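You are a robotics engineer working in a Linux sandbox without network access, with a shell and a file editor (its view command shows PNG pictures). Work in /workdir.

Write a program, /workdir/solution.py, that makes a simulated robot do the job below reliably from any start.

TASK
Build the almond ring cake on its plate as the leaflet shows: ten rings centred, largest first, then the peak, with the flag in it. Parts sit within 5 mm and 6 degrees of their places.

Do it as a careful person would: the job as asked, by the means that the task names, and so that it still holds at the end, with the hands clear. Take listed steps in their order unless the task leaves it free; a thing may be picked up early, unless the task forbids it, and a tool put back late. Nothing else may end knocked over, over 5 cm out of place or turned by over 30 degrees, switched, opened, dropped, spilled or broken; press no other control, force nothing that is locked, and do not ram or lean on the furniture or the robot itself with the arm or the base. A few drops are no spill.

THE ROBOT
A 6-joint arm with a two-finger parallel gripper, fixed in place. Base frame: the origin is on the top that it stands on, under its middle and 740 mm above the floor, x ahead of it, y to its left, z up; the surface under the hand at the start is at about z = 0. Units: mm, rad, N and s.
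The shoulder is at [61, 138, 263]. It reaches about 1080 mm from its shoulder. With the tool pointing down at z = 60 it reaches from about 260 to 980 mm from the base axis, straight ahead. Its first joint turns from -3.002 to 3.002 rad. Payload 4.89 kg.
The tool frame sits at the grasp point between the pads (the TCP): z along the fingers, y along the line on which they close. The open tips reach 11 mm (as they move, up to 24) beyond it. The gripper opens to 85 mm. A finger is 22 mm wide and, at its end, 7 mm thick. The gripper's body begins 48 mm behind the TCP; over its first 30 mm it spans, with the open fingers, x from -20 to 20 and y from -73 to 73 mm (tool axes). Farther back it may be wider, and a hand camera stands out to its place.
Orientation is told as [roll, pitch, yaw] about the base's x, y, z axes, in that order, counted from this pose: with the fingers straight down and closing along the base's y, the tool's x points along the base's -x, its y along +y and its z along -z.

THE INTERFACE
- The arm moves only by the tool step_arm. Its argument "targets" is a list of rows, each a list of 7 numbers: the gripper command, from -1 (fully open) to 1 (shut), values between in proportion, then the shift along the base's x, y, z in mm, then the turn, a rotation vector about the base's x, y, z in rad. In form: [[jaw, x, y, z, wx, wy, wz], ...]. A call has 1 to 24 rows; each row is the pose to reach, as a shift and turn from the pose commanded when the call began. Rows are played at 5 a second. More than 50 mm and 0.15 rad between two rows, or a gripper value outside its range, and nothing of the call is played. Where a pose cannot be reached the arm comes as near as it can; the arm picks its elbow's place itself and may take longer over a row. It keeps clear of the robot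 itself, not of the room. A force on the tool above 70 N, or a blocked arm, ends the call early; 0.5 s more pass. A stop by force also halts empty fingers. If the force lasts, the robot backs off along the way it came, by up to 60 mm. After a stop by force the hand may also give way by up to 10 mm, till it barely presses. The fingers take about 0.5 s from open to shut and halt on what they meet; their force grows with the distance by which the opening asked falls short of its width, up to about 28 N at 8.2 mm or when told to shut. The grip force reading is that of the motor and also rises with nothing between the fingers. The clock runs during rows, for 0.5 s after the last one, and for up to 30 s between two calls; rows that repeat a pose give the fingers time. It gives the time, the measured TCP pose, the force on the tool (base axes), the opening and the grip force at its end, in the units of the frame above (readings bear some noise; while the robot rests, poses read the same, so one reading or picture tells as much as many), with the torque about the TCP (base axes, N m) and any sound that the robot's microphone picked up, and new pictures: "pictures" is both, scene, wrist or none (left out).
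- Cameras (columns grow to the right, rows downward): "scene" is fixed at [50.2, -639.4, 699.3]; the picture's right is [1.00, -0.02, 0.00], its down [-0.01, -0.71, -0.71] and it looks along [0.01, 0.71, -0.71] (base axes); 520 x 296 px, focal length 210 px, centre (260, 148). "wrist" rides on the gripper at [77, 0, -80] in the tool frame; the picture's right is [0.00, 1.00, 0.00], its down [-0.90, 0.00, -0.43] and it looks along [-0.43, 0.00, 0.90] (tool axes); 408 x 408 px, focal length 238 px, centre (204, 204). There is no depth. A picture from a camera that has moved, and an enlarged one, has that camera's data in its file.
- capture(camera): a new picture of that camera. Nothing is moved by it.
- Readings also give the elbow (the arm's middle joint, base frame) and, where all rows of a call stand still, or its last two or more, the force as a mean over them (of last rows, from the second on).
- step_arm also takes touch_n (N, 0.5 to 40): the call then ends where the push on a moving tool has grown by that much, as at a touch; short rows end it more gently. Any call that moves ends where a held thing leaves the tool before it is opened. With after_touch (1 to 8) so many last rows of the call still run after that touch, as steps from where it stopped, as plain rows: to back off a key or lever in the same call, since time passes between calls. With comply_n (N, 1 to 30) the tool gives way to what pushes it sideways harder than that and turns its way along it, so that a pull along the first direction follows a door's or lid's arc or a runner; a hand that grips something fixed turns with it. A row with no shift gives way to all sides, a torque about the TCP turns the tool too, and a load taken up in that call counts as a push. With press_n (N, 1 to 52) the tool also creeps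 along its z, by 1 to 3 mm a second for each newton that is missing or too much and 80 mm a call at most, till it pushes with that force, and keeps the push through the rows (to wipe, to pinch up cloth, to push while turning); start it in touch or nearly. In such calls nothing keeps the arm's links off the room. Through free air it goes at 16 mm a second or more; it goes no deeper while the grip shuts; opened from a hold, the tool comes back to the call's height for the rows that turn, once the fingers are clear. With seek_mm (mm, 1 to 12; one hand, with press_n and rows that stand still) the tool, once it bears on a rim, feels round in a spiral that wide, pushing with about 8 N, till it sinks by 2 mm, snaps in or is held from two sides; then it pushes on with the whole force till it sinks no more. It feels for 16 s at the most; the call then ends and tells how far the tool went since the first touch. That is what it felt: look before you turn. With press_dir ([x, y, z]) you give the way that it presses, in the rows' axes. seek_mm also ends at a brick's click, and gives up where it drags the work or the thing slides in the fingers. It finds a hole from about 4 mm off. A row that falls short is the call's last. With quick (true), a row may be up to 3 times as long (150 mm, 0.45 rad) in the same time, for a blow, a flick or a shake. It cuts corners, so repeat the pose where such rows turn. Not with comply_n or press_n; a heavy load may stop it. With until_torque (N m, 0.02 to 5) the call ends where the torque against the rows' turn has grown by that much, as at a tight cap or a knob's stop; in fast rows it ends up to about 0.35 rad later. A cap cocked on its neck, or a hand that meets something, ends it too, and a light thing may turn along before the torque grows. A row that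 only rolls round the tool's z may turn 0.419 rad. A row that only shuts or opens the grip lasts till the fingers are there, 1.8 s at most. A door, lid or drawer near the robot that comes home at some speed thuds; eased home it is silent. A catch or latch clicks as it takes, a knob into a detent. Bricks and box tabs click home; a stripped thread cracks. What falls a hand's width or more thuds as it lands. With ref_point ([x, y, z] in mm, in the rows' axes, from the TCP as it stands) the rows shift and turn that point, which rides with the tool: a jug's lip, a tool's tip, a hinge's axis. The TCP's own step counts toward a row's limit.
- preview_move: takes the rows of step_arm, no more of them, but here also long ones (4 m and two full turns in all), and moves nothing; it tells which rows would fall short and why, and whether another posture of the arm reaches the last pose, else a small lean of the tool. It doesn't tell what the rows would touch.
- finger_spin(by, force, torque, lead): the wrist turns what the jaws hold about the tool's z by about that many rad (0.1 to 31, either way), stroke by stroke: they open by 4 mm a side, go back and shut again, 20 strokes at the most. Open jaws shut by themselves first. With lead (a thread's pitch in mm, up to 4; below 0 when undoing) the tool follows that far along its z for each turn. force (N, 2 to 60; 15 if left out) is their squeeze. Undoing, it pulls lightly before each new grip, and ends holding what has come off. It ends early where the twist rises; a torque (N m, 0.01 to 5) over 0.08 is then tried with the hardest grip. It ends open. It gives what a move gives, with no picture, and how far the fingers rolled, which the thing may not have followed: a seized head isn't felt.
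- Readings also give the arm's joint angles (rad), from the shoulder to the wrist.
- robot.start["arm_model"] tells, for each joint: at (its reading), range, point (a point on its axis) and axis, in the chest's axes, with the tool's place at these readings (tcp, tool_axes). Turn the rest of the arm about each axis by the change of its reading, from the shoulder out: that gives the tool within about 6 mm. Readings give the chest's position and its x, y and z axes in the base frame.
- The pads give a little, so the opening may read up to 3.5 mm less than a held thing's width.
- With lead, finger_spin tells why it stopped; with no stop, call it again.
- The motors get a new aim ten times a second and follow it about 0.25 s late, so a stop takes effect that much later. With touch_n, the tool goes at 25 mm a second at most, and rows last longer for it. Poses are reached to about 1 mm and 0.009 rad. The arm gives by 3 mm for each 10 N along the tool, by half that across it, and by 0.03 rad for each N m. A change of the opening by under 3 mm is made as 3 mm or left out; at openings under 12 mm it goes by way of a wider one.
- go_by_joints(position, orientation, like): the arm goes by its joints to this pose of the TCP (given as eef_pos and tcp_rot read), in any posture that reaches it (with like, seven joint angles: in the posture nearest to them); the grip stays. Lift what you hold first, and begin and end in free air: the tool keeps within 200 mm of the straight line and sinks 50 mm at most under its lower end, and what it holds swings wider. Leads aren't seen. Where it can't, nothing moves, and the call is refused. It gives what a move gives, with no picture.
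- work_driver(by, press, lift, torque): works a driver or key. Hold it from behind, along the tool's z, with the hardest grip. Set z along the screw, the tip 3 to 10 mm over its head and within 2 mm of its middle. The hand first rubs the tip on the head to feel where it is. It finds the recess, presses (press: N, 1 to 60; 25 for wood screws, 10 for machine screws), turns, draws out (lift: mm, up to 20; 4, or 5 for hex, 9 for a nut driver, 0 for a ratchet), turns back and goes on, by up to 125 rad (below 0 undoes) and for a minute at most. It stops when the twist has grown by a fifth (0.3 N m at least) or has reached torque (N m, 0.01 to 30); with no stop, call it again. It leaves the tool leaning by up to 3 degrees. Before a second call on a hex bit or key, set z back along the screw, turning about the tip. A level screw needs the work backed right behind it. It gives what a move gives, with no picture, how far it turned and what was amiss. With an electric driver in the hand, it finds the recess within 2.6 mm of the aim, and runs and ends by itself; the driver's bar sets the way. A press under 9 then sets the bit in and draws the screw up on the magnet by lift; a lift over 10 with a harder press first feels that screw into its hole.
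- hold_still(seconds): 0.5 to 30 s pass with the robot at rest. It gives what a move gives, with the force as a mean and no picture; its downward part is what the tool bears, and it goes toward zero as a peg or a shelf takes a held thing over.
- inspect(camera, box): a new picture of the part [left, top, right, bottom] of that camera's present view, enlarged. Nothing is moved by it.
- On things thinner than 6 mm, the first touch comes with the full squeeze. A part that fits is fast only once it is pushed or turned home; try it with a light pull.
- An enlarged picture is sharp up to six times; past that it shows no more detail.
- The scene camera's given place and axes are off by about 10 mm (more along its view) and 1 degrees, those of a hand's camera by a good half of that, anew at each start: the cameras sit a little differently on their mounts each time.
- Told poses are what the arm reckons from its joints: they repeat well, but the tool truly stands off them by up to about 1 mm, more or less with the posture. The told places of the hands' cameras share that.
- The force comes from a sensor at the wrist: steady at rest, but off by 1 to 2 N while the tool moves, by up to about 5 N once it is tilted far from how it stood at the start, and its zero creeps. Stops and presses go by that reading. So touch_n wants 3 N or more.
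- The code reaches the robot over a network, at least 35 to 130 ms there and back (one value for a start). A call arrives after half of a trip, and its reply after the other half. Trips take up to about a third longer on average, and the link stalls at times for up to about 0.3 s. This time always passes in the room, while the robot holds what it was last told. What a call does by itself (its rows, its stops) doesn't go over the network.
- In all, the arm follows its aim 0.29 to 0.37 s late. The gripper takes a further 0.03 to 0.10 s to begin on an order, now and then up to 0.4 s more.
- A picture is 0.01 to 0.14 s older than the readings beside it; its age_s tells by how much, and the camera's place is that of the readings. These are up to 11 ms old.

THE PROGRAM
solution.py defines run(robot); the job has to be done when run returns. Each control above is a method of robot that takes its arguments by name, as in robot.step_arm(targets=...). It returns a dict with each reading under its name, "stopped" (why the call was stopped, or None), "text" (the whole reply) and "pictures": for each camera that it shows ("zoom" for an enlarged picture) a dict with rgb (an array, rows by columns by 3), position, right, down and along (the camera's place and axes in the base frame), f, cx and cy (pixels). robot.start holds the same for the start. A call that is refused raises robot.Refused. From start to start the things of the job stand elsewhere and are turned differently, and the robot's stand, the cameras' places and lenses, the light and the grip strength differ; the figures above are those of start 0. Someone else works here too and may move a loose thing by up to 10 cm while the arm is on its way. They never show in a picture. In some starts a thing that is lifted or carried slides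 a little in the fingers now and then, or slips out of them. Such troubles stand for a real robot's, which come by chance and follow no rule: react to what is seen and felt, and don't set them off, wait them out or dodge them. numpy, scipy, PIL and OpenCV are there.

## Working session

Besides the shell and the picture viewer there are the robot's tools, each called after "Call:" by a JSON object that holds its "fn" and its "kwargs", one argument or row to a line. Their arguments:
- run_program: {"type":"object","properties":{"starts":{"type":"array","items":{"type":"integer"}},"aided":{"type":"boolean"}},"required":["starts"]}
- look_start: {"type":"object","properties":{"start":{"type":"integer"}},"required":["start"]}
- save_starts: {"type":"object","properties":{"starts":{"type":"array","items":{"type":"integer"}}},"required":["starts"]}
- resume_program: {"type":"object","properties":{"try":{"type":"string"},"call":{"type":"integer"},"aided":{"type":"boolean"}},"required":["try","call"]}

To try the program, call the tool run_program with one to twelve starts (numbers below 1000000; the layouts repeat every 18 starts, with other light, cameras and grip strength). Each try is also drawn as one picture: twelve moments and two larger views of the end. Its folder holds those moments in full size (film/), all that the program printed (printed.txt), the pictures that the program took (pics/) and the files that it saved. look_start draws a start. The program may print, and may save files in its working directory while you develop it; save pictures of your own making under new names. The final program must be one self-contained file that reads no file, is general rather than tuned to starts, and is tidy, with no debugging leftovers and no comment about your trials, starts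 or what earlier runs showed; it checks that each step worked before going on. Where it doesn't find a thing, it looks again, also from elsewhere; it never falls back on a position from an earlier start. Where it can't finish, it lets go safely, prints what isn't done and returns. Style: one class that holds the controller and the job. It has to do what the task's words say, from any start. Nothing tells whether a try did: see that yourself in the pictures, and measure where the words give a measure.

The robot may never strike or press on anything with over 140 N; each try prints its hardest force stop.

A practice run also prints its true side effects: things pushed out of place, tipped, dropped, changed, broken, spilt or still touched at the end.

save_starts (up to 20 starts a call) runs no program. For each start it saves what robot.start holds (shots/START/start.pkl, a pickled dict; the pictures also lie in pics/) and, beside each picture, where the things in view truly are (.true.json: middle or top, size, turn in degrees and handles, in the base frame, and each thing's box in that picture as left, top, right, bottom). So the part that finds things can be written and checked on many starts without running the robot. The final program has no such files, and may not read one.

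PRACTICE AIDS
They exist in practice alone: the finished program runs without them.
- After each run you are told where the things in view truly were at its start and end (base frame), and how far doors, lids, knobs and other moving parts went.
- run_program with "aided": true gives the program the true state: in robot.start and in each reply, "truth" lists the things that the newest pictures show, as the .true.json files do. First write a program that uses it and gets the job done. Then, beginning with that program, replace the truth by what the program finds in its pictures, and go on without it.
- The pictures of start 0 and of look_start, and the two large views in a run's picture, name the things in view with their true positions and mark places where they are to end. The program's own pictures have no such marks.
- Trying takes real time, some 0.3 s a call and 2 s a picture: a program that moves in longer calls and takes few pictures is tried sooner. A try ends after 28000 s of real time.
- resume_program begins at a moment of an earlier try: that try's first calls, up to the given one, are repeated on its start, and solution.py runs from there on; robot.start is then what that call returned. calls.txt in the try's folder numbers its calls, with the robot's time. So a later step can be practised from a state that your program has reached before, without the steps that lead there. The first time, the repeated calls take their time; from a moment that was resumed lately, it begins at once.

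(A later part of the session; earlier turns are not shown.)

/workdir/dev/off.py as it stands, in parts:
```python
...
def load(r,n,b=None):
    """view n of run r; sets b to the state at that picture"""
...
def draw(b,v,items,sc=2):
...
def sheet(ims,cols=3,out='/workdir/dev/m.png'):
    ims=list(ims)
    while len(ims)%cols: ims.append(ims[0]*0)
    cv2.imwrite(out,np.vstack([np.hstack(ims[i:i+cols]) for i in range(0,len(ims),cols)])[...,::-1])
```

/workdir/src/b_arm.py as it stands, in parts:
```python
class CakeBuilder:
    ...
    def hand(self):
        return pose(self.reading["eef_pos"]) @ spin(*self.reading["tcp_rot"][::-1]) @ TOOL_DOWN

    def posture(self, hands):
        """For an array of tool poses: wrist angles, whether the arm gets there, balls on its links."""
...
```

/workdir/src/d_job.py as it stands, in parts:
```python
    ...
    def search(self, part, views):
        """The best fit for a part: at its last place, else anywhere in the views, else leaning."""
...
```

```bash
cd /workdir; sed -n 1,260p src/d_job.py
```

```text
    # ------------------------------------------------------------------ the first look, the leaflet

    def overview(self, places, swing=0.0):
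        """Pictures of the work top from high up."""
        return self.look(*[(self.arm.base * (1, 1, 0) + spin(heading + swing)[:3, 0] * distance, 560, yaw, 0, 0)
                           for heading, distance, yaw in places])

    def survey(self):
        """Finds leaflet and plate, calibrates the camera, makes room for the arm, finds the parts."""
        self.rise(max(SAFE_HEIGHT - self.hand[2, 3], 1), 40)
        views = []
        for swing in (0.0, 0.3, 0.6):
            views += self.overview(AHEAD, swing)
            leaflet = self.find_leaflet(views)
            plates = [fit for fit in self.spot(self.plate, views, [PLATE_TOP]) if fit.share > 0.2]
            if plates and leaflet is not None:
                break
        else:
            raise LookupError("the plate or the leaflet is not to be seen")
        self.note_leaflet(leaflet)
        self.plate.pose = pose((*plates[0].pose[:2, 3], PLATE_TOP))
        for turn in (0.0, 0.3, -0.3):
            middle = self.plate.pose[:3, 3]
            close = self.look(*[(middle + (0, aside, 0), distance, yaw + turn, lean, side)
                                for aside, distance, yaw, lean, side in CALIBRATION])
            if len(close) > 4 and self.calibrate(close) > SURE:
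                break
        else:
            raise LookupError("the pictures of the plate do not agree")
        self.recheck_leaflet(views, 0.0)
        self.leaflet_home = self.leaflet
        views = self.make_room() or views
        self.take_stock(views + self.overview(TO_THE_RIGHT), self.parts)
        self.first_places = [part.pose[:3, 3].copy() for part in self.things()
                             if part.kind == "ring" and tilt_of(part.pose) < 0.1]

    def recheck_leaflet(self, views, slack):
        leaflet = self.find_leaflet(views)
        if leaflet is not None and np.linalg.norm((leaflet - self.leaflet)[:3, 3]) > slack:
            self.note_leaflet(leaflet)

    def shift_leaflet(self, by):
        """Takes the leaflet by its top edge, moves it along itself just off the table, and looks."""
        edge = self.leaflet @ pose(LEAFLET_LENGTH * LEAFLET_SLOPE) @ spin(0, 0, -np.pi / 6)
        way, back = pose(by * self.leaflet[:3, 0]), pose((0, 0, -70))
        grips = np.array([edge @ spin(0, lean) @ spin(turn) @ TOOL_DOWN
                          for lean in (0, 0.2, -0.2, 0.4, -0.4, 0.6, -0.6) for turn in (0, np.pi)])
        grips = grips[np.min([self.clearance(hands @ back, 60) for hands in (grips, way @ grips)], 0) > 15]
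        grips = grips[self.posture(grips).able & self.posture(way @ grips).able]
        if not len(grips):
            raise LookupError("the leaflet is in the arm's way and cannot be taken")
        grip = grips[abs(self.posture(grips[:2]).angles[:, 3]).argmin()]
        self.opening = 60.0
        self.travel(grip @ back)
        if not self.move(grip, 5.0, 4.0):
            self.set_opening(0, 4)
            self.move(pose(3 * UP) @ grip, 2.0)
            self.move(pose(3 * UP) @ way @ grip, 5.0, 6.0)
            self.move(pose(-3 * UP) @ self.hand, 1.5, 4.0)
            self.note_leaflet(pose((self.hand - grip)[:3, 3] * (1, 1, 0)) @ self.leaflet)
            self.set_opening(60.0, 4)
        self.move(self.hand @ back, 12.0)
        self.opening = FULLY_OPEN
        views = self.overview(AHEAD)
        self.recheck_leaflet(views, 15.0)
        return views

    def make_room(self):
        """Moves the leaflet out of the shoulder's sweep; gives the pictures taken after that."""
        views = []
        for _ in range(3):
            if self.least_swing <= -np.pi:
                break
            views = self.shift_leaflet(min(range(-300, 301, 3), key=lambda by: (
                self.swing_limit(self.leaflet @ pose((by, 0, 0)), 10.0), abs(by))))
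        return views

    def put_leaflet_back(self):
        for _ in range(3):
            by = local(self.leaflet, self.leaflet_home[:3, 3])[0]
            if abs(by) < 20:
                break
            self.shift_leaflet(by)

    # ------------------------------------------------------------------ keeping track of the parts

    def seat(self, part):
        """The point where a part belongs."""
        if part is self.flag:
            return carry_over(self.peak.pose, (PEAK_HEIGHT + BEAD_HALF) * UP)
        return self.plate.pose[:3, 3] + part.seat * UP

    def seated(self, part, slack, lean=0.08):
        off = part.pose[:3, 3] - self.seat(part)
        return np.hypot(off[0], off[1]) < slack and abs(off[2]) < 3.5 and tilt_of(part.pose) < lean

    def on_plate(self, frame, beyond=0.0):
        return np.linalg.norm((frame - self.plate.pose)[:2, 3]) < PLATE_RADIUS + beyond

    def cake_top(self):
        return self.plate.pose[2, 3] + self.level * RING_HEIGHT

    def loose(self):
        return [part for part in self.parts[self.level:] if part is not self.held]

    def take_stock(self, views, parts):
        """Notes where the views show the parts; each place goes to the part that fits it best."""
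        finds = [(fit, part) for part in parts for fit in self.spot(part, views) if fit.share > LIKELY]
        taken = []
        for fit, part in sorted(finds, key=lambda find: -find[0].share):
            rivals = [other for other in taken if other is part or self.flag not in (part, other)
                      and np.linalg.norm((other.pose - fit.pose)[:3, 3]) < 12]
            if not rivals:
                part.pose = fit.pose
                taken.append(part)

    def levels(self, part):
        """The heights on which a part may lie."""
        heights = {BOARD_TOP, PLATE_TOP, max(round(part.pose[2, 3]), 0)}
        if self.on_plate(part.pose, 100):
            heights |= {round(self.cake_top()), round(self.cake_top() - RING_HEIGHT)}
        return sorted(heights)

    def search(self, part, views):
        """The best fit for a part: at its last place, else anywhere in the views, else leaning."""
        fits = [self.settle(part, views, part.pose, 5.0)]
        if fits[0].share < CERTAIN and part is self.flag and self.peak not in self.loose():
            fits += [self.settle(part, views, pose(self.seat(part)) @ spin(yaw) @ pose(turn=(0, 0.06, 0)), 4.0)
                     for yaw in np.radians(range(0, 360, 10))]
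        if max(fit.share for fit in fits) < CERTAIN:
            fits += self.spot(part, views, self.levels(part))
        best = max(fits, key=lambda fit: fit.share)
        if 0.25 < best.share < CERTAIN and part is not self.flag:
            starts = [righted(best.pose) @ pose(part.radius * tilt / 2 * UP, tilt * axis)
                      for axis in spokes(6) for tilt in (0.25, 0.55)]
            fits = [self.fit(part, views, start, 8.0, ANYHOW) for start in starts]
            fits = [fit for fit in fits if fit.share > best.share + 0.1 and self.possible(part, fit.pose)]
            best = max([best] + fits, key=lambda fit: fit.share)
        return best

    def close_look(self, part, yaw):
        """Measures a part near its last known place; tells whether it is there."""
        for _ in range(3):
            target = carry_over(part.pose, 10 * UP)
            sides = (0.6, 0.0, -0.6) if self.on_plate(part.pose) else (0.5, 0.0)
            views = self.look(*[(target, 150 + 1.5 * min(part.radius, 70), yaw, 0.0, side) for side in sides])
            if len(views) < 2:
                return False
            found = self.search(part, views)
            if found.share < SURE:
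                return False
            moved = np.linalg.norm((found.pose - part.pose)[:3, 3]) > 25
            part.pose = found.pose
            if not moved:
                if not self.seated(part, 5.0):
                    self.check_neighbours(part, views)
                return True
        return False

    def check_neighbours(self, part, views):
        """Brings up to date the places of the loose parts round a part."""
        missing = []
        for other in self.loose():
            showing = [] if other is part or other.pose is None else self.showing(views, other.pose)
            if showing:
                found = self.settle(other, showing, other.pose, 6.0)
                if found.share > SURE:
                    other.pose = found.pose
                elif found.seen > 60:
                    missing.append(other)
        self.take_stock(views, missing)
        if part is self.flag:
            self.find_holder(views)

    def locate(self, part):
        """Finds a part: where it was, else round that place, else anywhere on the work top."""
        for attempt, yaw in enumerate((0.0, 1.2, -1.2, 0.0, 0.6)):
            if attempt == 1 and part.pose is not None:
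                views = self.look(*[(part.pose[:3, 3], 400, yaw, 0.0, side) for side in (0.4, -0.4)])
                fits = self.spot(part, views, self.levels(part))
                if fits and fits[0].share > LIKELY:
                    part.pose = fits[0].pose
            elif attempt > 1 or part.pose is None:
                self.take_stock(self.overview(AHEAD + TO_THE_RIGHT, 0.2 * yaw), self.loose())
            if part.pose is not None and self.close_look(part, yaw):
                return
        raise LookupError(f"the {part.name} is not to be found")

    def inspect_cake(self):
        """Looks at the cake from all sides; goes back to the first part that is out of its place."""
        target = self.plate.pose[:3, 3] + self.level * RING_HEIGHT / 2 * UP
        views = self.look(*[(target, 300, *angles) for angles in ALL_SIDES])
        plates = [fit for fit in self.spot(self.plate, views, [PLATE_TOP]) if fit.share > SURE]
        if not plates:
            raise RuntimeError("the plate is not to be seen")
        shift = (plates[0].pose - self.plate.pose)[:3, 3] * (1, 1, 0)
        for part in [self.plate] + self.parts[:self.level]:
            part.pose = pose(shift) @ part.pose
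        for level, part in reversed(list(enumerate(self.parts[:self.level]))):
            on_top = level == self.level - 1
            if on_top:
                found = self.settle(part, views, part.pose, 6.0)
            else:
                found = self.fit(part, views, part.pose, 6.0, LEVEL)
            if found.share > SURE:
                part.pose = found.pose
            if not self.seated(part, 4.5) or (on_top and found.share < SURE):
                self.level = level
        self.cake_in_doubt = False

    def lying_on(self, part):
        """The loose part that has to come off this one first, or else the part itself."""
        body = carry_over(part.pose, part.body[:, :3])
        for other in self.loose():
            if other is not part and other.pose is not None:
                higher = carry_over(other.pose, other.body[:, :3])[:, 2].mean() > body[:, 2].mean() + 1
                touching = (part_distance(other, body) < part.body[:, 3] + 3).any()
                if higher and touching and part_distance(other, body + 10 * UP).min() < part.body[:, 3].max() - 5:
                    return self.lying_on(other)
        return part

    # ------------------------------------------------------------------ taking a part

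    def round_grips(self, part):
        """Large rings are taken by the wall, small ones and the peak across."""
        if part.radius >= 40:
            hole = np.sqrt((part.radius - RING_WALL) ** 2 - (FINGER_WIDTH / 2) ** 2)
            width, play = part.radius - hole, 14
            offsets = (part.radius - width / 2, width / 2 - part.radius)
        else:
            width, play, offsets = 2 * part.radius, 18, (0,)
        for yaw, offset, tilt in itertools.product(np.radians(range(0, 360, 15)), offsets, TILTS):
            frame = part.pose @ spin(yaw) @ pose((0, offset, 8))
            for depth in (5.5, 3.0):
                yield Record(hand=pinch(frame, tilt, width, depth), width=width,
                             opening=min(width + play, FULLY_OPEN), cost=3 * abs(tilt) + 5.5 - depth)

    def flag_grips(self, flag):
        """The flag is taken by its bead: across the pole if it lies, beside the cloth if it stands."""
        lying = tilt_of(flag.pose) > 0.7
        along = flag.pose[:3, 2 if lying else 0]
        width = 2 * BEAD_RADIUS
        for turn, skew, tilt, play in itertools.product((0, np.pi), (0, 0.15, -0.15), TILTS, (14, 8)):
            frame = pose(flag.pose[:3, 3]) @ spin(np.arctan2(along[1], along[0]) + turn + skew)
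            yield Record(hand=pinch(frame, tilt, width, 4.8), width=width, opening=width + play,
                         cost=3 * abs(tilt) + 6 * abs(skew) + 0.1 * (14 - play))

    def choose_grip(self, part):
        """The grip with the most room for fingers and arm, and from which the part can be seated."""
        grips = list(self.flag_grips(part) if part is self.flag else self.round_grips(part))
        hands = np.array([grip.hand for grip in grips])
        wide = max(grip.opening for grip in grips)
        arm_room = np.minimum(self.clearance(hands, wide, at_work=True),
                              self.clearance(pose(HOVER * UP) @ hands, wide, at_work=True))
        twists = self.posture(hands).angles[:, 3]
        floor = min((carry_over(part.pose, part.body[:, :3])[:, 2] - part.body[:, 3]).min(), BOARD_TOP)
        choices = []
        for grip, room, twist in zip(grips, arm_room, twists):
            if room < 4:
```

```bash
cd /workdir; sed -n 260,510p src/d_job.py; cat dev/log.py; cat dev/mk.sh dev/ed.py dev/p.sh dev/q.sh dev/off.py
```

```text
            if room < 4:
                continue
            fingers = finger_balls(grip.opening)
            centres = carry_over(grip.hand, fingers[:, :3])
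            way = centres + np.array([0, 8, 16, 26])[:, None, None] * UP
            gap = (self.distance_from_things(way, but=part) - fingers[:, 3]).min()
            if gap > -1 and (centres[:, 2] - fingers[:, 3]).min() > floor:
                for snag in self.snags:
                    gap = min(gap, (np.linalg.norm(way - snag[:3], axis=-1) - snag[3] - fingers[:, 3]).min())
                choices.append((grip.cost + 0.15 * abs(twist) + 3 * max(1 - gap / 10, 0) ** 2 + 5 * (gap < -1)
                                + 2 * max(1 - room / 45, 0) ** 2, grip))
        choices = [grip for _, grip in sorted(choices, key=lambda choice: choice[0])]
        if not choices:
            raise RuntimeError(f"there is no room to grip the {part.name}")
        if part is self.flag and self.level == len(self.parts) - 1:
            for grip in choices[:12]:
                if self.setting(pose(self.seat(part)), np.linalg.inv(grip.hand) @ part.pose) is not None:
                    return grip
        return choices[0]

    def pick(self, part):
        grip = self.choose_grip(part)
        grip.hold = np.linalg.inv(grip.hand) @ part.pose
        self.opening = grip.opening
        self.travel(pose(HOVER * UP) @ grip.hand)
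        found = self.fit(part, [self.snap()], part.pose, 6.0, LEVEL)
        if found.seen > 40 and (found.share < LIKELY or np.linalg.norm((found.pose - part.pose)[:3, 3]) > 3):
            raise RuntimeError(f"the {part.name} has moved")
        if self.lower(grip.hand, 3.0) > 2.0:
            tips = carry_over(self.hand, grid([0], (-1, 1), [0]) * (self.opening / 2 + 3.5)
                              + tip_reach(self.opening) * UP)
            self.snags = np.vstack([self.snags, balls(tips, 2.0)])
            raise RuntimeError(f"something is in the way of the fingers at the {part.name}")
        self.squeeze(part, grip.width)
        if not self.holding() or self.reading["opening"] > grip.width + 4:
            self.set_opening(grip.opening)
            raise RuntimeError(f"the fingers missed the {part.name}")
        self.held, self.hold = part, grip.hold
        slip = local(self.hand, grip.hand[:3, 3])
        self.hold[:3, 3] += slip * (1, 0, 1)

    def squeeze(self, part, width):
        """Closes the fingers: firmly on the wooden flag, gently on a baked part."""
        short = 6.0 if part is self.flag else 2.3 if width < 25 else 3.4
        for attempt in range(4):
            self.set_opening(width - short)
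            force = self.reading["gripper_force"]
            if part is self.flag or GENTLE[0] <= force <= GENTLE[1] or attempt == 3:
                return
            short += np.clip((np.mean(GENTLE) - force) / 2.6, -2.0, 1.5)
            self.set_opening(self.reading["opening"] + 4)

    def lower(self, goal, step):
        """Goes down to a pose, the last of the way by feel; tells how far above it the tool stops."""
        near = pose(min(8.0, (self.hand - goal)[2, 3]) * UP) @ goal
        self.play(self.line(self.hand, near, 5.0) + self.line(near, goal, step) + [goal], TOUCH)
        return self.hand[2, 3] - goal[2, 3]

    # ------------------------------------------------------------------ setting a part down

    def measure_hold(self):
        """Takes a picture of the held part and notes how it sits in the fingers; gives that view."""
        part, view = self.held, self.snap()
        part.pose = start = view.hand @ self.hold
        doubt = PINCHED_FLAG if part is self.flag else PINCHED_CAKE
        found = self.fit(part, [view], start, 3.0, doubt)
        if found.share < CERTAIN:
            pinch_point = view.hand @ pose((tip_reach(view.opening) - 5) * UP)
            starts = [pinch_point @ pose((x, 0, z), (0, turn, 0)) @ np.linalg.inv(pinch_point) @ start
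                      for x, z, turn in itertools.product((-5, 0, 5), (0, 5), (-0.2, 0, 0.2))]
            found = max([found] + [self.fit(part, [view], each, 5.0, doubt) for each in starts],
                        key=lambda fit: fit.share)
        slides = carry_over(found.pose, part.body[:, :3]) - carry_over(start, part.body[:, :3])
        if found.share > SURE and np.linalg.norm(slides, axis=1).mean() > (0.5 if part is self.flag else 1.8):
            part.pose, self.hold = found.pose, np.linalg.inv(view.hand) @ found.pose
        return view

    def setting(self, target, hold):
        """The best tool pose that sets a part, held so, on target, turned anyhow about the upright."""
        hands = np.array([pose(target[:3, 3]) @ spin(yaw) @ pose(-target[:3, 3]) @ target @ np.linalg.inv(hold)
                          for yaw in np.radians(range(0, 360, 10))])
        back = hands @ pose((0, 0, -HOVER))
        room = np.min([self.clearance(each, at_work=True) for each in (hands, back, pose(HOVER * UP) @ hands)], 0)
        angles = self.posture(hands).angles
        cost = (0.15 * abs(angles - self.posture(self.hand[None]).angles).sum(1) + 0.15 * abs(angles[:, 3])
                + abs(angles[:, 2]) + 4 * np.maximum(1 - room / 70, 0) ** 2)
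        return hands[np.where(room > 8, cost, np.inf).argmin()] if room.max() > 8 else None

    def bring(self, target, height):
        """Carries the held part over a target; gives the tool pose that sets it there."""
        goal = self.setting(target, self.hold)
        if goal is None:
            raise RuntimeError(f"the {self.held.name} cannot be set down as it is held")
        self.travel(pose(height * UP) @ goal)
        return goal

    def go_beside_plate(self):
        """Holds the part next to the plate, where the camera sees it against the work top."""
        middle, around = (self.hand @ self.hold)[:3, 3], spokes(24)
        shifts = (self.plate.pose[:3, 3] + around * (PLATE_RADIUS + self.held.radius + 12) - middle) * (1, 1, 0)
        hands = np.array([pose(shift) @ self.hand for shift in shifts])
        cost = np.linalg.norm(shifts, axis=1) + 40 * (around @ self.hand[:3, 0])
        if self.on_plate(pose(middle), self.held.radius) or cost.min() > 60:
            for hand in hands[np.argsort(cost)[:10]]:
                way = self.route(self.hand, hand) if self.clearance([hand])[0] > 5 else None
                if way is not None:
                    self.play(way)
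                    return

    def set_down(self, goal, gap):
        """Lowers the held part to a gap over its place and lets it go, unless it meets something."""
        part, goal = self.held, pose(gap * UP) @ goal
        if self.play(self.line(self.hand, goal, 2.0 if part is self.flag else 5.0) + [goal], TOUCH, let_go=True):
            if (self.hand - goal)[2, 3] > 6:
                raise RuntimeError(f"the {part.name} met something above its place")
            self.play([pose(1.5 * UP) @ self.hand], let_go=True)
        part.pose = pose(-gap * UP) @ part.pose
        if part is self.flag:
            self.move(self.hand @ pose((0, 0, -HOVER)), 8.0)
        else:
            self.rise(HOVER)

    def put_on_cake(self):
        """Lets the part go just above its seat, so that nothing presses on the cake."""
        part = self.held
        pin = -PIN_END - BEAD_HALF if part is self.flag else 0.0
        self.go_beside_plate()
        before = self.measure_hold()
        goal = self.bring(pose(self.seat(part)), max(APPROACH, pin + 10))
        view = self.snap()
        if self.has_slid(before, view):
            raise RuntimeError(f"the {part.name} has slid in the fingers")
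        plate = self.fit(self.plate, [view], self.plate.pose, 5.0, LEVEL)
        if plate.seen > 40 and (plate.share < LIKELY or np.linalg.norm((plate.pose - self.plate.pose)[:2, 3]) > 3):
            self.cake_in_doubt = True
            raise RuntimeError("the plate has moved")
        self.set_down(goal, 6.0 if pin else LET_GO)

    def straighten_flag(self):
        """Turns the flag, held in its hole, upright about the tip of its pin.

        The pin then lies against the side of the hole that keeps the cloth's weight from tipping it.
        """
        now = self.hand @ self.hold
        target = righted(now @ pose(PIN_END * UP)) @ pose((-0.7, 0, -PIN_END))
        target[2, 3] = now[2, 3]
        goal = target @ np.linalg.inv(self.hold)
        self.move(pose(1.6 * UP) @ goal, 1.0)
        self.set_down(goal, 0.6)

    def free_place(self, part):
        """A spot on the work top with room for a part; by choice one where a ring has lain."""
        places = np.array([(a + b) / 2 for a, b in itertools.combinations_with_replacement(self.first_places, 2)])
        between = np.array([a is not b for a, b in itertools.combinations_with_replacement(self.first_places, 2)])
        room = self.distance_from_things(places + 8 * UP) - part.radius
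        for other in self.things():
            room = np.minimum(room, np.linalg.norm((places - other.pose[:3, 3])[:, :2], axis=1)
                              - other.radius - part.radius)
        reach = np.linalg.norm((places - self.arm.base)[:, :2], axis=1)
        way = np.linalg.norm(places - self.hand[:3, 3], axis=1)
        return places[np.argmax(np.minimum(room, 40) - 20 * between - way / 30 - abs(reach - 600) / 15)]

    def put_aside(self):
        part = self.held
        place, attitude = self.free_place(part), np.eye(4)
        if part is self.flag:
            self.measure_hold()
            now = self.hand @ self.hold
            on_side = spin(0, 0, np.pi / 2 * np.sign(now[2, 1] or 1))
            attitude = righted(now @ on_side.T) @ on_side
            attitude[:3, 3] = BEAD_RADIUS * UP
        target = self.bring(pose(place) @ attitude, APPROACH) @ self.hold
        self.measure_hold()
        self.set_down(target @ np.linalg.inv(self.hold), LET_GO)

    # ------------------------------------------------------------------ the job

    def advance(self):
        """Counts the next part if it is in its place, else does the next step towards that."""
        part = self.parts[self.level]
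        self.tries += 1
        if self.held is None:
            self.opening = FULLY_OPEN
            self.locate(part)
            lean = 0.045 if part is self.flag and self.tries < 7 else 0.08
            if self.seated(part, 3.6, lean) and not self.cake_in_doubt:
                self.level, self.tries = self.level + 1, 0
                return
            on_plate = self.on_plate(part.pose)
            if self.cake_in_doubt and (self.seated(part, 5.0) or not on_plate):
                self.inspect_cake()
                return
            self.cake_in_doubt |= on_plate and np.linalg.norm(part.pose[:3, 3] - self.seat(part)) > 12
            self.pick(self.lying_on(part))
            if self.held is self.flag and self.seated(self.flag, 5.0, 0.2):
                self.straighten_flag()
                return
            self.rise(LIFT)
        fit_to_seat = self.held is part and self.setting(pose(self.seat(part)), self.hold) is not None
        if fit_to_seat and not self.cake_in_doubt and self.tries % 6:
            self.put_on_cake()
        else:
            self.put_aside()

    def build(self):
        for _ in range(120):
            try:
                if self.level < len(self.parts):
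                    self.advance()
                    continue
                self.inspect_cake()
                if self.level == len(self.parts):
                    return
            except RuntimeError as trouble:
                print(f"Trying again: {trouble}.")
                self.rise(LIFT)
            if self.tries > 20:
                break
        raise LookupError("it will not stay in its place")

    def attempt(self, step):
        try:
            step()
        except (LookupError, RuntimeError, self.robot.Refused) as trouble:
            print(f"Stopped: {trouble}.")
            return False
        return True

    def work(self):
        """Does the job, or as much of it as can be done, and leaves the hand empty and clear."""
        if self.attempt(self.survey):
            self.attempt(self.build)
        if self.held is not None and not self.attempt(self.put_aside):
            self.held = None
            self.set_opening(FULLY_OPEN)
        if self.leaflet_home is not None and not self.attempt(self.put_leaflet_back):
            print("Not done: the leaflet is not back in its place.")
        self.attempt(lambda: self.rise(max(SAFE_HEIGHT - self.hand[2, 3], 1), 30))
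        if self.level < len(self.parts):
            print("Not done: " + ", ".join(part.name for part in self.parts[self.level:]) + ".")


def run(robot):
    CakeBuilder(robot).work()


# ---------------------------------------------------------------- development logging
import pickle, signal, time, traceback
np.set_printoptions(precision=1, suppress=True, linewidth=200)


class Logged(CakeBuilder):
    count = 0
    truth = None

    def say(self, *a):
        print(f"[{self.reading['clock']:.0f}s p{self.count} c{self.robot.calls}]", *a)

    def snap(self):
        o = self.robot.capture(camera="wrist")
        self.truth = o.get("truth")
        pic = o["pictures"]["wrist"]
        self.count += 1
        state = dict(pic=pic, reading={k: v for k, v in self.reading.items() if k not in ("pictures",)}, truth=self.truth,
                     gains=self.gains, least=self.least_swing, mount=self.mount, leaflet=self.leaflet, level=self.level, hold=self.hold, opening=self.opening,
                     held=None if self.held is None else self.held.name, snags=self.snags,
                     poses=[p.pose for p in [self.plate] + self.parts])
        pickle.dump(state, open(f"v{self.count:03d}.pkl", "wb"))
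        return self.make_view(pic)

    def true_of(self, part):
        for t in self.truth or []:
            if "size" not in t:
                continue
            if (part.kind == "ring" and t["name"] == "almond ring" and abs(t["size"][0] + 1 - 2 * part.radius) < 3
                    or part.kind != "ring" and t["name"].endswith(part.kind)):
                return t

    def vs(self, part, frame):
        if frame is None:
            return "none"
        mid = {"ring": (0, 0, 8), "peak": (0, 0, 12.5), "flag": (14.35, 0, 6.75), "plate": (0, 0, -15)}[part.kind]
        c = carry_over(frame, mid)
        t = self.true_of(part)
        s = f"{c} t{np.degrees(tilt_of(frame)):.1f}"
        if t:
            s += f" err{c - t['centre']} T{t['tilt']}"
        return s

    def fit(self, part, views, *a):
        self.last_fit = super().fit(part, views, *a)
        self.fits.append(self.last_fit)
        return self.last_fit

    fits = []

    def best(self, part):
        f = max(self.fits, key=lambda f: f.share)
        return f"n{len(self.fits)} share {f.share:.2f}/{f.seen} {self.vs(part, f.pose)}"

    def survey(self):
        t = time.process_time()
        super().survey()
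        self.say("survey", f"{time.process_time() - t:.0f}s", "mount", self.mount[:3, 3], cv2.Rodrigues(self.mount[:3, :3])[0].ravel() * 1000,
                 "plate", self.vs(self.plate, self.plate.pose), "leaflet", None if self.leaflet is None else carry_over(self.leaflet, [0, 100, 0]),
                 "missing", [p.name for p in self.parts if p.pose is None])

    def close_look(self, part, yaw):
        self.fits = []
        self.noted = False
        ok = super().close_look(part, yaw)
        if not self.noted:
            self.note(part)
        if not ok:
            self.say("  close look FAILED", part.name)
        return ok

    def note(self, part):
        self.noted = True
        self.say("look", part.name, self.best(part), "seat-off", part.pose[:3, 3] - self.seat(part) if self.on_plate(part.pose) else "")

    def check_neighbours(self, part, views):
        self.note(part)
        super().check_neighbours(part, views)

    def choose_grip(self, part):
        g = super().choose_grip(part)
        self.say("  grip", part.name, f"cost {g.cost:.1f}", "angles", self.posture(g.hand[None]).angles[0] * 57.3, f"room {self.clearance([g.hand], g.opening, True)[0]:.0f}")
        return g

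    def measure_hold(self):
        self.fits = []
        old = self.hold
        view = super().measure_hold()
        d = np.linalg.inv(old) @ self.hold
        self.say("  hold", "same" if old is self.hold else f"SLID {self.hold[:3, 3] - old[:3, 3]} {np.degrees(tilt_of(d)):.0f}deg", self.best(self.held), "| was", self.vs(self.held, self.hand @ old).split(" t")[-1], "F", self.reading["gripper_force"])
        return view

    def has_slid(self, before, after):
        r = super().has_slid(before, after)
        self.say("  hover", "SLID" if r else "same", f"{self.kept[0]:.2f}/{self.kept[1]}", self.vs(self.held, self.hand @ self.hold))
        return r

    def set_down(self, goal, gap):
        c = self.robot.calls
        try:
            super().set_down(goal, gap)
        finally:
            if self.robot.calls - c != 2:
                self.say("  set_down calls", self.robot.calls - c, self.reading["stopped"])

    def shift_leaflet(self, by):
        self.say("shift leaflet", f"{by:.0f}", self.leaf())
        r = super().shift_leaflet(by)
        self.say("shifted", self.leaf())
        return r

    KEEP = ("opening mount hand_in_camera gains leaflet leaflet_home least_swing level tries cake_in_doubt hold snags first_places count").split()

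    def advance(self):
        state = {k: getattr(self, k) for k in self.KEEP}
        state.update(poses=[p.pose for p in [self.plate] + self.parts], held=self.held and self.held.name, calls=self.robot.calls,
                     start={k: self.robot.start[k] for k in ('arm_model', 'chest position')})
        pickle.dump(state, open(f"s{self.robot.calls:04d}.pkl", "wb"))
        super().advance()

    def restore(self, state):
        for k in self.KEEP:
            if k in state:
                setattr(self, k, state[k])
        for p, frame in zip([self.plate] + self.parts, state["poses"]):
            p.pose = frame
        self.held = next((p for p in self.parts if p.name == state["held"]), None)
        self.robot.calls = state["calls"]
        self.survey = lambda: None

    def verdict(self):
        truth = self.robot.capture(camera="scene").get("truth")
        if not truth:
            return
        self.truth = truth
        plate = self.true_of(self.plate)
        out = []
        for p in self.parts:
            t = self.true_of(p)
            if t is None:
                out.append("?")
                continue
            c = np.array(t["centre"]) - np.array(plate["centre"])
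            if p.kind == "flag":
                c[:2] -= 14.35 * np.array([np.cos(np.radians(t["yaw"])), np.sin(np.radians(t["yaw"]))])
            out.append(f"{np.hypot(*c[:2]):.0f}/{c[2] - 15 - p.seat - {'ring': 8, 'peak': 12.5, 'flag': 6.75}[p.kind]:.0f}/{t['tilt']}")
        print("TRUE off/z/tilt", " ".join(out))

    def leaf(self):
        c = carry_over(self.leaflet, [0, 96.5, 133])
        s = f"{c} {np.degrees(np.arctan2(self.leaflet[1, 0], self.leaflet[0, 0])):.1f} limit {self.least_swing:.2f}"
        for t in self.robot.capture(camera="scene").get("truth") or []:
            if "leaflet" in t["name"]:
                s += f" true {t['centre']} {t['yaw']} {t['tilt']}"
        return s

    def inspect_cake(self):
        self.fits = []
        level = self.level
        super().inspect_cake()
        self.say("inspect", level, "->", self.level, " ".join(f"{f.share:.2f}/{f.seen}" for f in self.fits[len(self.fits) - level:]))
        self.say("   offs", " ".join(f"{np.linalg.norm((p.pose[:3, 3] - self.seat(p))[:2]):.1f}" for p in self.parts[:level]))

    def find_holder(self, views):
        n = len(self.snags)
        super().find_holder(views)
        self.say("  holder", self.snags[n:n + 1, :2] - self.flag.pose[:2, 3])

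    def lower(self, goal, step):
        r = super().lower(goal, step)
        self.say("  lower", f"left {r:.1f}", "F", self.reading["contact_force"], (self.reading["stopped"] or "")[:40])
        return r

    def squeeze(self, part, width):
        c = self.robot.calls
        super().squeeze(part, width)
        self.say("  squeeze", f"w{width:.1f} asked {self.opening:.1f}", self.reading["opening"], self.reading["gripper_force"], "calls", self.robot.calls - c)

    def lose(self):
        self.say("  LOST", self.held.name, self.reading["eef_pos"], self.reading["stopped"], self.reading.get("sound"), self.reading["opening"])
        super().lose()


class Counting:
    def __init__(self, robot):
        self._r, self.calls = robot, 0

    def __getattr__(self, name):
        value = getattr(self._r, name)
        if name in ("step_arm", "capture", "inspect", "hold_still", "go_by_joints", "preview_move"):
            def call(**kw):
                self.calls += 1
                signal.setitimer(signal.ITIMER_VIRTUAL, 200)
                if self.calls > 1500:
                    raise SystemError("too many calls")
                return value(**kw)
            return call
        return value


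STATE = None


def run(robot):
    def stuck(*_):
        raise SystemError("stuck")
    try:
        signal.signal(signal.SIGVTALRM, stuck)
    except ValueError:
        print("no watchdog")
        signal.setitimer = lambda *a: None
    counting = Counting(robot)
    if STATE:
        import base64
        state = pickle.loads(base64.b64decode(STATE))
        counting.start = {**state["start"], **robot.start, "pictures": robot.capture(camera="wrist")["pictures"]}
    b = Logged(counting)
    if STATE:
        b.restore(state)
    try:
        b.work()
    except Exception:
        traceback.print_exc(file=__import__("sys").stdout)
    b.say("END level", b.level, f"cpu {time.process_time():.0f}")
    b.verdict()
    signal.setitimer(signal.ITIMER_VIRTUAL, 0)
#!/bin/bash
# mk.sh [final | RUN CALL]
cd /workdir
cat src/a_head.py > solution.py; printf '\n\n' >> solution.py; cat src/b_arm.py >> solution.py; printf '\n' >> solution.py; cat src/c_eye.py src/d_job.py >> solution.py
[ "$1" = final ] || cat dev/log.py >> solution.py
if [ -n "$2" ]; then python dev/state.py $1 $2 >> solution.py; fi
python -c "import ast;ast.parse(open('solution.py').read())"
A,B,C,D,L='/workdir/src/a_head.py','/workdir/src/b_arm.py','/workdir/src/c_eye.py','/workdir/src/d_job.py','/workdir/dev/log.py'
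def sub(path, old, new):
    s=open(path).read()
    assert s.count(old)==1, (path, s.count(old), old)
    open(path,'w').write(s.replace(old,new))
def method(path, name, new):
    """replace a whole method"""
    import re
    s=open(path).read()
    i=s.index(f'    def {name}(')
    m=re.search(r'\n(    def |    @|    # ---|\ndef |\nclass )',s[i+5:])
    j=i+5+m.start()+1 if m else len(s)
    open(path,'w').write(s[:i]+(new.strip('\n')+'\n'+('\n' if m else '') if new else '')+s[j:])
#!/bin/bash
# brief log of a run
cd /workdir; for d in runs/$(printf %03d $((10#$1)))_*; do echo "== $d"; cut -c1-${W:-175} $d/printed.txt | grep -v "${2:-squeeze\|hold same\|  grip \|  lower left [-0-1]\.[0-9] F [^s]*$}"; done
#!/bin/bash
# very brief log: only the unusual lines
cd /workdir; for d in runs/$(printf %03d $((10#$1)))_start${2:-*}; do echo "== $d"; grep "flag\|LOST\|SLID\|Trying\|Stopped\|Not done\|watchdog\|set_down\|FAILED\|inspect\|END\|TRUE\|Error\|survey\|shifted\|holder" $d/printed.txt | grep -v "${3:-squeeze\|  grip }" | cut -c1-${W:-170}; done
import sys,pickle,json,time,numpy as np,cv2,glob,os
exec(open('/workdir/src/a_head.py').read()+open('/workdir/src/b_arm.py').read()+open('/workdir/src/c_eye.py').read()+open('/workdir/src/d_job.py').read())
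np.set_printoptions(precision=1,suppress=True,linewidth=180)
def rundir(r): return glob.glob(f'/workdir/runs/{r}' if isinstance(r,str) and '_' in r else f'/workdir/runs/{int(r):03d}_*')[0]
def builder(s=0):
    return CakeBuilder(Record(start=pickle.load(open(f'/workdir/shots/{s if os.path.exists(f"/workdir/shots/{s}") else s%18}/start.pkl','rb'))))
def load(r,n,b=None):
    """view n of run r; sets b to the state at that picture"""
    st=pickle.load(open(f'{rundir(r)}/v{n:03d}.pkl','rb'))
    b=b or builder(int(rundir(r).split('start')[-1]))
    b.reading=st['reading']; b.gains=st.get('gains',b.gains); b.least_swing=st.get('least',-np.pi); b.mount=st['mount']; b.leaflet=st['leaflet']; b.level=st['level']; b.hold=st['hold']; b.opening=st['opening']; b.snags=st['snags']
    for p,T in zip([b.plate]+b.parts,st['poses']): p.pose=T
    b.held=next((p for p in b.parts if p.name==st['held']),None)
    v=b.make_view(st['pic']); v.rgb=st['pic']['rgb']; v.truth=st['truth']; v.n=n
    return b,v
def true_of(v,part):
    for t in v.truth or []:
        if 'size' in t and (part.kind=='ring' and t['name']=='almond ring' and abs(t['size'][0]+1-2*part.radius)<3 or part.kind!='ring' and t['name'].endswith(part.kind)): return t
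def draw(b,v,items,sc=2):
    im=cv2.resize(v.rgb,None,fx=sc,fy=sc,interpolation=cv2.INTER_CUBIC)
    for part,T in items:
        if T is None: continue
        X,N,ch=outline(part,local(T,b.camera(v)[:3,3]))
        for u in (b.project(v,carry_over(T,X))+.5)*sc:
            if abs(u).max()<5000: cv2.circle(im,(int(u[0]),int(u[1])),1,(0,0,255),-1)
        e=b.edges(v,part,T,2.); ok=abs(b.misses(e,T))<0.45+0.6*e.pixel
        for u,k in zip((b.project(v,e.places)+.5)*sc,ok): cv2.circle(im,(int(u[0]),int(u[1])),1,(0,255,0) if k else (255,0,255),-1)
    cv2.putText(im,str(v.n),(3,14),0,0.5,(255,0,0),2)
    return im
def sheet(ims,cols=3,out='/workdir/dev/m.png'):
    ims=list(ims)
    while len(ims)%cols: ims.append(ims[0]*0)
    cv2.imwrite(out,np.vstack([np.hstack(ims[i:i+cols]) for i in range(0,len(ims),cols)])[...,::-1])
```

```bash
cd /workdir; for s in 12 2; do echo == $s; grep -n "look peak" runs/027_start$s/printed.txt | tail -1; grep -A22 "look peak" runs/027_start$s/printed.txt | tail -22 | cut -c1-190; done; ls runs/027_start12/s*.pkl | tail -25 | xargs -n1 basename | tr '\n' ' '; cat dev/x1.py dev/state.py
```

```text
== 12
80:[570s p107 c309] look peak n1 share 0.91/110 [589.6  -4.8 202.7] t0.0 err[-1.4 -0.8 -0.3] T0 seat-off [ 0.3 -1.9  0.2]
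[578s p109 c313] look flag n1 share 1.00/250 [654.1 123.3  12.1] t97.8 err[-0.9 -1.7  1.1] T97 seat-off 
[578s p109 c313]   holder [[-17.   42.5]]
[578s p109 c313]   grip flag cost 0.0 angles [ -0.1   0.   -0.  -77.4] room 20
[585s p110 c316]   lower left 2.2 F [-0.5, -0.3, -0.5] 
Trying again: something is in the way of the fingers at the flag.
[597s p112 c322] look flag n1 share 1.00/250 [654.3 123.4  11.9] t97.0 err[-0.7 -1.6  0.9] T97 seat-off 
[597s p112 c322]   holder [[-16.5  42.5]]
[597s p112 c322]   grip flag cost 2.7 angles [  9.    2.2 -22.8  84.4] room 30
[604s p113 c325]   lower left -0.2 F [-0.2, 0.0, 0.5] 
[606s p113 c326]   squeeze w13.0 asked 7.0 12.8 25.9 calls 1
[607s p114 c328]   hold SLID [-0.5 -0.9 -0.3] 10deg n1 share 0.91/93 [652.7 125.7  44.4] t94.5 err[-0.3 -1.3  0.4] T97 | was 96.9 err[ 0.8 -3.6 -0. ] T97 F 26.1
[620s p115 c332]   hover same 0.93/468 [602.    2.2 258.6] t0.2 err[-1.  -0.8  0.6] T2
[638s p118 c340] look flag n1 share 0.93/164 [603.8   1.6 228.5] t4.1 err[-1.2 -1.4  0.5] T4 seat-off [ 1.2 -0.6  0.6]
[638s p118 c340]   grip flag cost 0.0 angles [-15.2   0.   -0.   43.2] room 20
[646s p119 c343]   lower left -0.1 F [0.1, -0.4, 0.3] 
[647s p119 c344]   squeeze w13.0 asked 7.0 12.8 25.7 calls 1
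[663s p122 c353] look flag n1 share 0.94/163 [602.7   3.5 228.3] t5.3 err[-0.3 -1.5  0.3] T5 seat-off [ 1.1 -0.5  0.7]
[663s p122 c353]   holder []
[663s p122 c353]   grip flag cost 0.0 angles [-15.2   0.   -0.   51.3] room 20
[671s p123 c356]   lower left 0.4 F [-0.1, -0.5, -0.6] 
[672s p123 c357]   squeeze w13.0 asked 7.0 12.8 25.5 calls 1
[689s p126 c366] look flag n1 share 0.91/162 [601.5   2.8 228.2] t4.2 err[-0.5 -1.2  0.2] T4 seat-off [ 0.8 -2.2  0.3]
== 2
183:[1033s p182 c537] look peak n80 share 0.91/108 [599.5  51.7 203.4] t3.6 err[-0.5  0.7  0.4] T0 seat-off [0.3 1.7 0.1]
[1046s p184 c542] look flag n1 share 1.00/252 [427.4 -16.3  13.6] t90.9 err[-0.6  0.7  1.6] T90 seat-off 
[1046s p184 c542]   holder []
[1046s p184 c542]   grip flag cost 0.0 angles [-21.8   0.   -0.   58.9] room 38
[1053s p185 c545]   lower left 0.0 F [0.8, 0.3, 0.9] 
[1054s p185 c546]   squeeze w13.0 asked 7.0 12.8 23.3 calls 1
[1057s p186 c549]   hold SLID [ 1.1 -0.1 -0.3] 1deg n1 share 1.00/97 [455.2  -4.6  45.8] t89.9 err[-1.8  0.4  1.8] T90 | was 91.2 err[-1.2  0.7  1.4] T90 F 23.2
[1067s p187 c552]   hover same 0.93/804 [585.   48.4 259. ] t0.2 err[ 1.  -0.6  3. ] T0
[1086s p190 c560] look flag n1 share 0.90/167 [581.6  47.  228.6] t7.0 err[-1.4  1.   0.6] T7 seat-off [-3.   1.1  0.7]
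[1086s p190 c560]   holder []
[1086s p190 c560]   grip flag cost 0.6 angles [-11.8 -10.    5.6  29.1] room 22
[1094s p191 c563]   lower left -0.1 F [0.3, -0.4, 0.9] 
[1096s p191 c564]   squeeze w13.0 asked 7.0 12.8 24.1 calls 1
[1112s p194 c573] look flag n1 share 0.91/165 [584.2  47.7 229.2] t4.9 err[-0.8  1.7  1.2] T5 seat-off [-0.8  2.2  0.8]
[1112s p194 c573]   holder []
[1112s p194 c573]   grip flag cost 0.0 angles [-8.8  0.  -0.  28.2] room 20
[1120s p195 c576]   lower left -0.1 F [0.2, 0.5, 0.5] 
[1122s p195 c577]   squeeze w13.0 asked 7.0 12.8 23.1 calls 1
[1138s p198 c586] look flag n1 share 0.90/165 [584.9  48.1 228.5] t5.3 err[-1.1  1.1  0.5] T5 seat-off [-0.4  3.3  0.1]
[1138s p198 c586]   holder []
[1138s p198 c586]   grip flag cost 0.6 angles [-11.9  -9.5   6.5  33.9] room 22
[1147s p199 c589]   lower left -0.1 F [0.7, 0.0, 0.7] 
[1149s p199 c590]   squeeze w13.0 asked 7.0 12.8 22.5 calls 1
s0262.pkl s0282.pkl s0288.pkl s0303.pkl s0309.pkl s0317.pkl s0334.pkl s0347.pkl s0360.pkl s0373.pkl s0386.pkl s0399.pkl s0416.pkl s0422.pkl s0428.pkl s0434.pkl s0436.pkl s0443.pkl s0465.pkl s0471.pkl s0477.pkl s0483.pkl s0489.pkl s0505.pkl s0511.pkl def experiment(self):
    self.flag.pose[2,3]-=6
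    self.put_leaflet_back=lambda:None
    def truth(tag):
        self.truth=self.robot.capture(camera="scene")["truth"]
        f,p=self.true_of(self.flag),self.true_of(self.peak)
        print('>>>',tag,'flag',f['centre'],f['yaw'],'TILT',f['tilt'],'peak',p['centre'],p['tilt'])
        return f['tilt']
    for back,gap,lean in [(0.8,0.6,0),(-1.5,2,0.1),(0.8,0.6,0),(0,1.5,0),(0.8,3,0),(-1,0.6,0),(1.5,0.6,0),(0.8,0.6,0.04),(0.8,0.6,-0.04),(0.8,5,0)]:
        self.opening=FULLY_OPEN
        self.locate(self.flag)
        self.say('   in flag frame: off',local(righted(self.flag.pose),self.seat(self.flag))*-1)
        self.pick(self.flag)
        self.straighten_flag(back,gap,lean)
        truth((back,gap,lean))
    self.locate(self.flag)
Logged.build=experiment
import sys,pickle,base64,os
run,call=sys.argv[1],int(sys.argv[2])
st=pickle.load(open(f'/workdir/runs/{run}/s{call:04d}.pkl','rb'))
if 'start' not in st:
    s=int(run.split('start')[-1]); s0=pickle.load(open(f'/workdir/shots/{s if os.path.exists(f"/workdir/shots/{s}") else s%18}/start.pkl','rb'))
    st['start']={k:s0[k] for k in ('arm_model','chest position')}
print(f"STATE = '{base64.b64encode(pickle.dumps(st)).decode()}'")
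```

```bash
cd /workdir; cat > dev/t1.py <<'E'
exec(open('/workdir/dev/off.py').read())
import re
ims=[]
for s in (12,2,1):
    log=open(f'runs/027_start{s}/printed.txt').read().split('\n')
    last=None
    for l in log:
        m=re.search(r' p(\d+) c\d+\] +(hold|hover|look) (\w+)',l)
        if 'look ' in l: last=l.split('look ')[1].split()[0]
        if m and m.group(2)=='hover' and last=='flag':
            n=int(m.group(1)); b,v=load(f'027_start{s}',n)
            b.flag.pose=v.hand@b.hold
            im=draw(b,v,[(b.peak,b.peak.pose),(b.flag,b.flag.pose)],sc=1)
            ims.append(np.hstack([v.rgb,im])); print(s,n, np.degrees(b.posture(v.hand[None]).angles[0]))
sheet(ims[:6],2)
E
python dev/t1.py
```

```text
12 115 [-32.1 123.5  32.7  21.2]
12 141 [-15.2  -2.7  -0.    5.1]
12 143 [-15.3  -2.4   0.1   5.2]
12 145 [-15.2  -2.4   0.1   5.2]
12 147 [-15.2  -2.7   0.1   5.2]
12 150 [-15.1  -5.2   0.   -0.3]
12 158 [-33.5  88.2  36.3  -3.2]
12 160 [-33.4  89.2  36.3  -1.6]
12 162 [-33.4  89.2  36.2  -1.6]
12 164 [-33.4  89.4  36.3  -1.5]
12 171 [-31.6  87.9  32.5  -3.5]
12 173 [-31.6  87.8  32.6  -3.5]
12 175 [-31.5  88.3  32.5  -3.4]
2 120 [-29.4  90.3  42.3   0.9]
2 142 [-8.5  3.9 -0.6 -1.4]
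2 144 [-8.6  4.1 -0.3 -1.9]
2 146 [-8.6  4.1 -0.4 -1.3]
2 148 [-8.6  4.3 -0.4 -1.3]
2 151 [-8.7  4.3 -0.4 -1.3]
2 153 [-8.7  4.  -0.3 -1.8]
2 155 [-8.6  4.  -0.4 -1.3]
2 157 [-8.6  4.2 -0.5 -1.4]
2 159 [-8.6  4.3 -0.5 -1.4]
2 162 [-8.6  4.1 -0.4 -1.4]
2 164 [-8.7 -8.6 -0.2 -2.8]
2 187 [-29.   89.5  41.   -1. ]
2 205 [-8.5  4.1 -1.  -1.6]
2 208 [-8.6  4.3 -0.7 -1.5]
2 210 [-8.5  4.2 -0.8 -1.6]
2 212 [-8.6  4.2 -0.8 -1.5]
2 214 [-8.6  4.  -0.7 -1.4]
2 216 [-8.6  4.  -0.7 -1.4]
2 219 [-8.6  4.  -0.7 -1.5]
2 221 [-8.4  4.3 -1.1 -1.7]
2 223 [-8.9 -7.2 -0.1 -1.2]
2 225 [-8.6 -7.3 -0.5 -0.9]
2 227 [-8.9 -7.2 -0.2 -1.2]
2 230 [ -8.9 -14.7  -0.1  -2.6]
1 122 [-37.3  89.9  44.6  -0.1]
1 148 [-16.6   4.3  -0.7   6.5]
1 150 [-16.5   4.5  -0.7   6.5]
1 152 [-16.3   4.6  -1.1   6.3]
1 154 [-16.4   4.4  -1.    6.3]
1 156 [-16.3   4.4  -1.    6.3]
1 159 [-16.5   4.4  -1.    6.4]
1 161 [-16.4   4.4  -1.    6.4]
1 163 [-16.5   4.8  -0.8   6.4]
1 165 [-16.4   4.5  -1.    6.8]
1 167 [-16.4   4.5  -1.    6.3]
1 170 [-16.4   4.5  -1.    6.3]
1 172 [-16.6   4.4  -0.5   6.5]
1 180 [-36.6 106.8  42.5  11.3]
```

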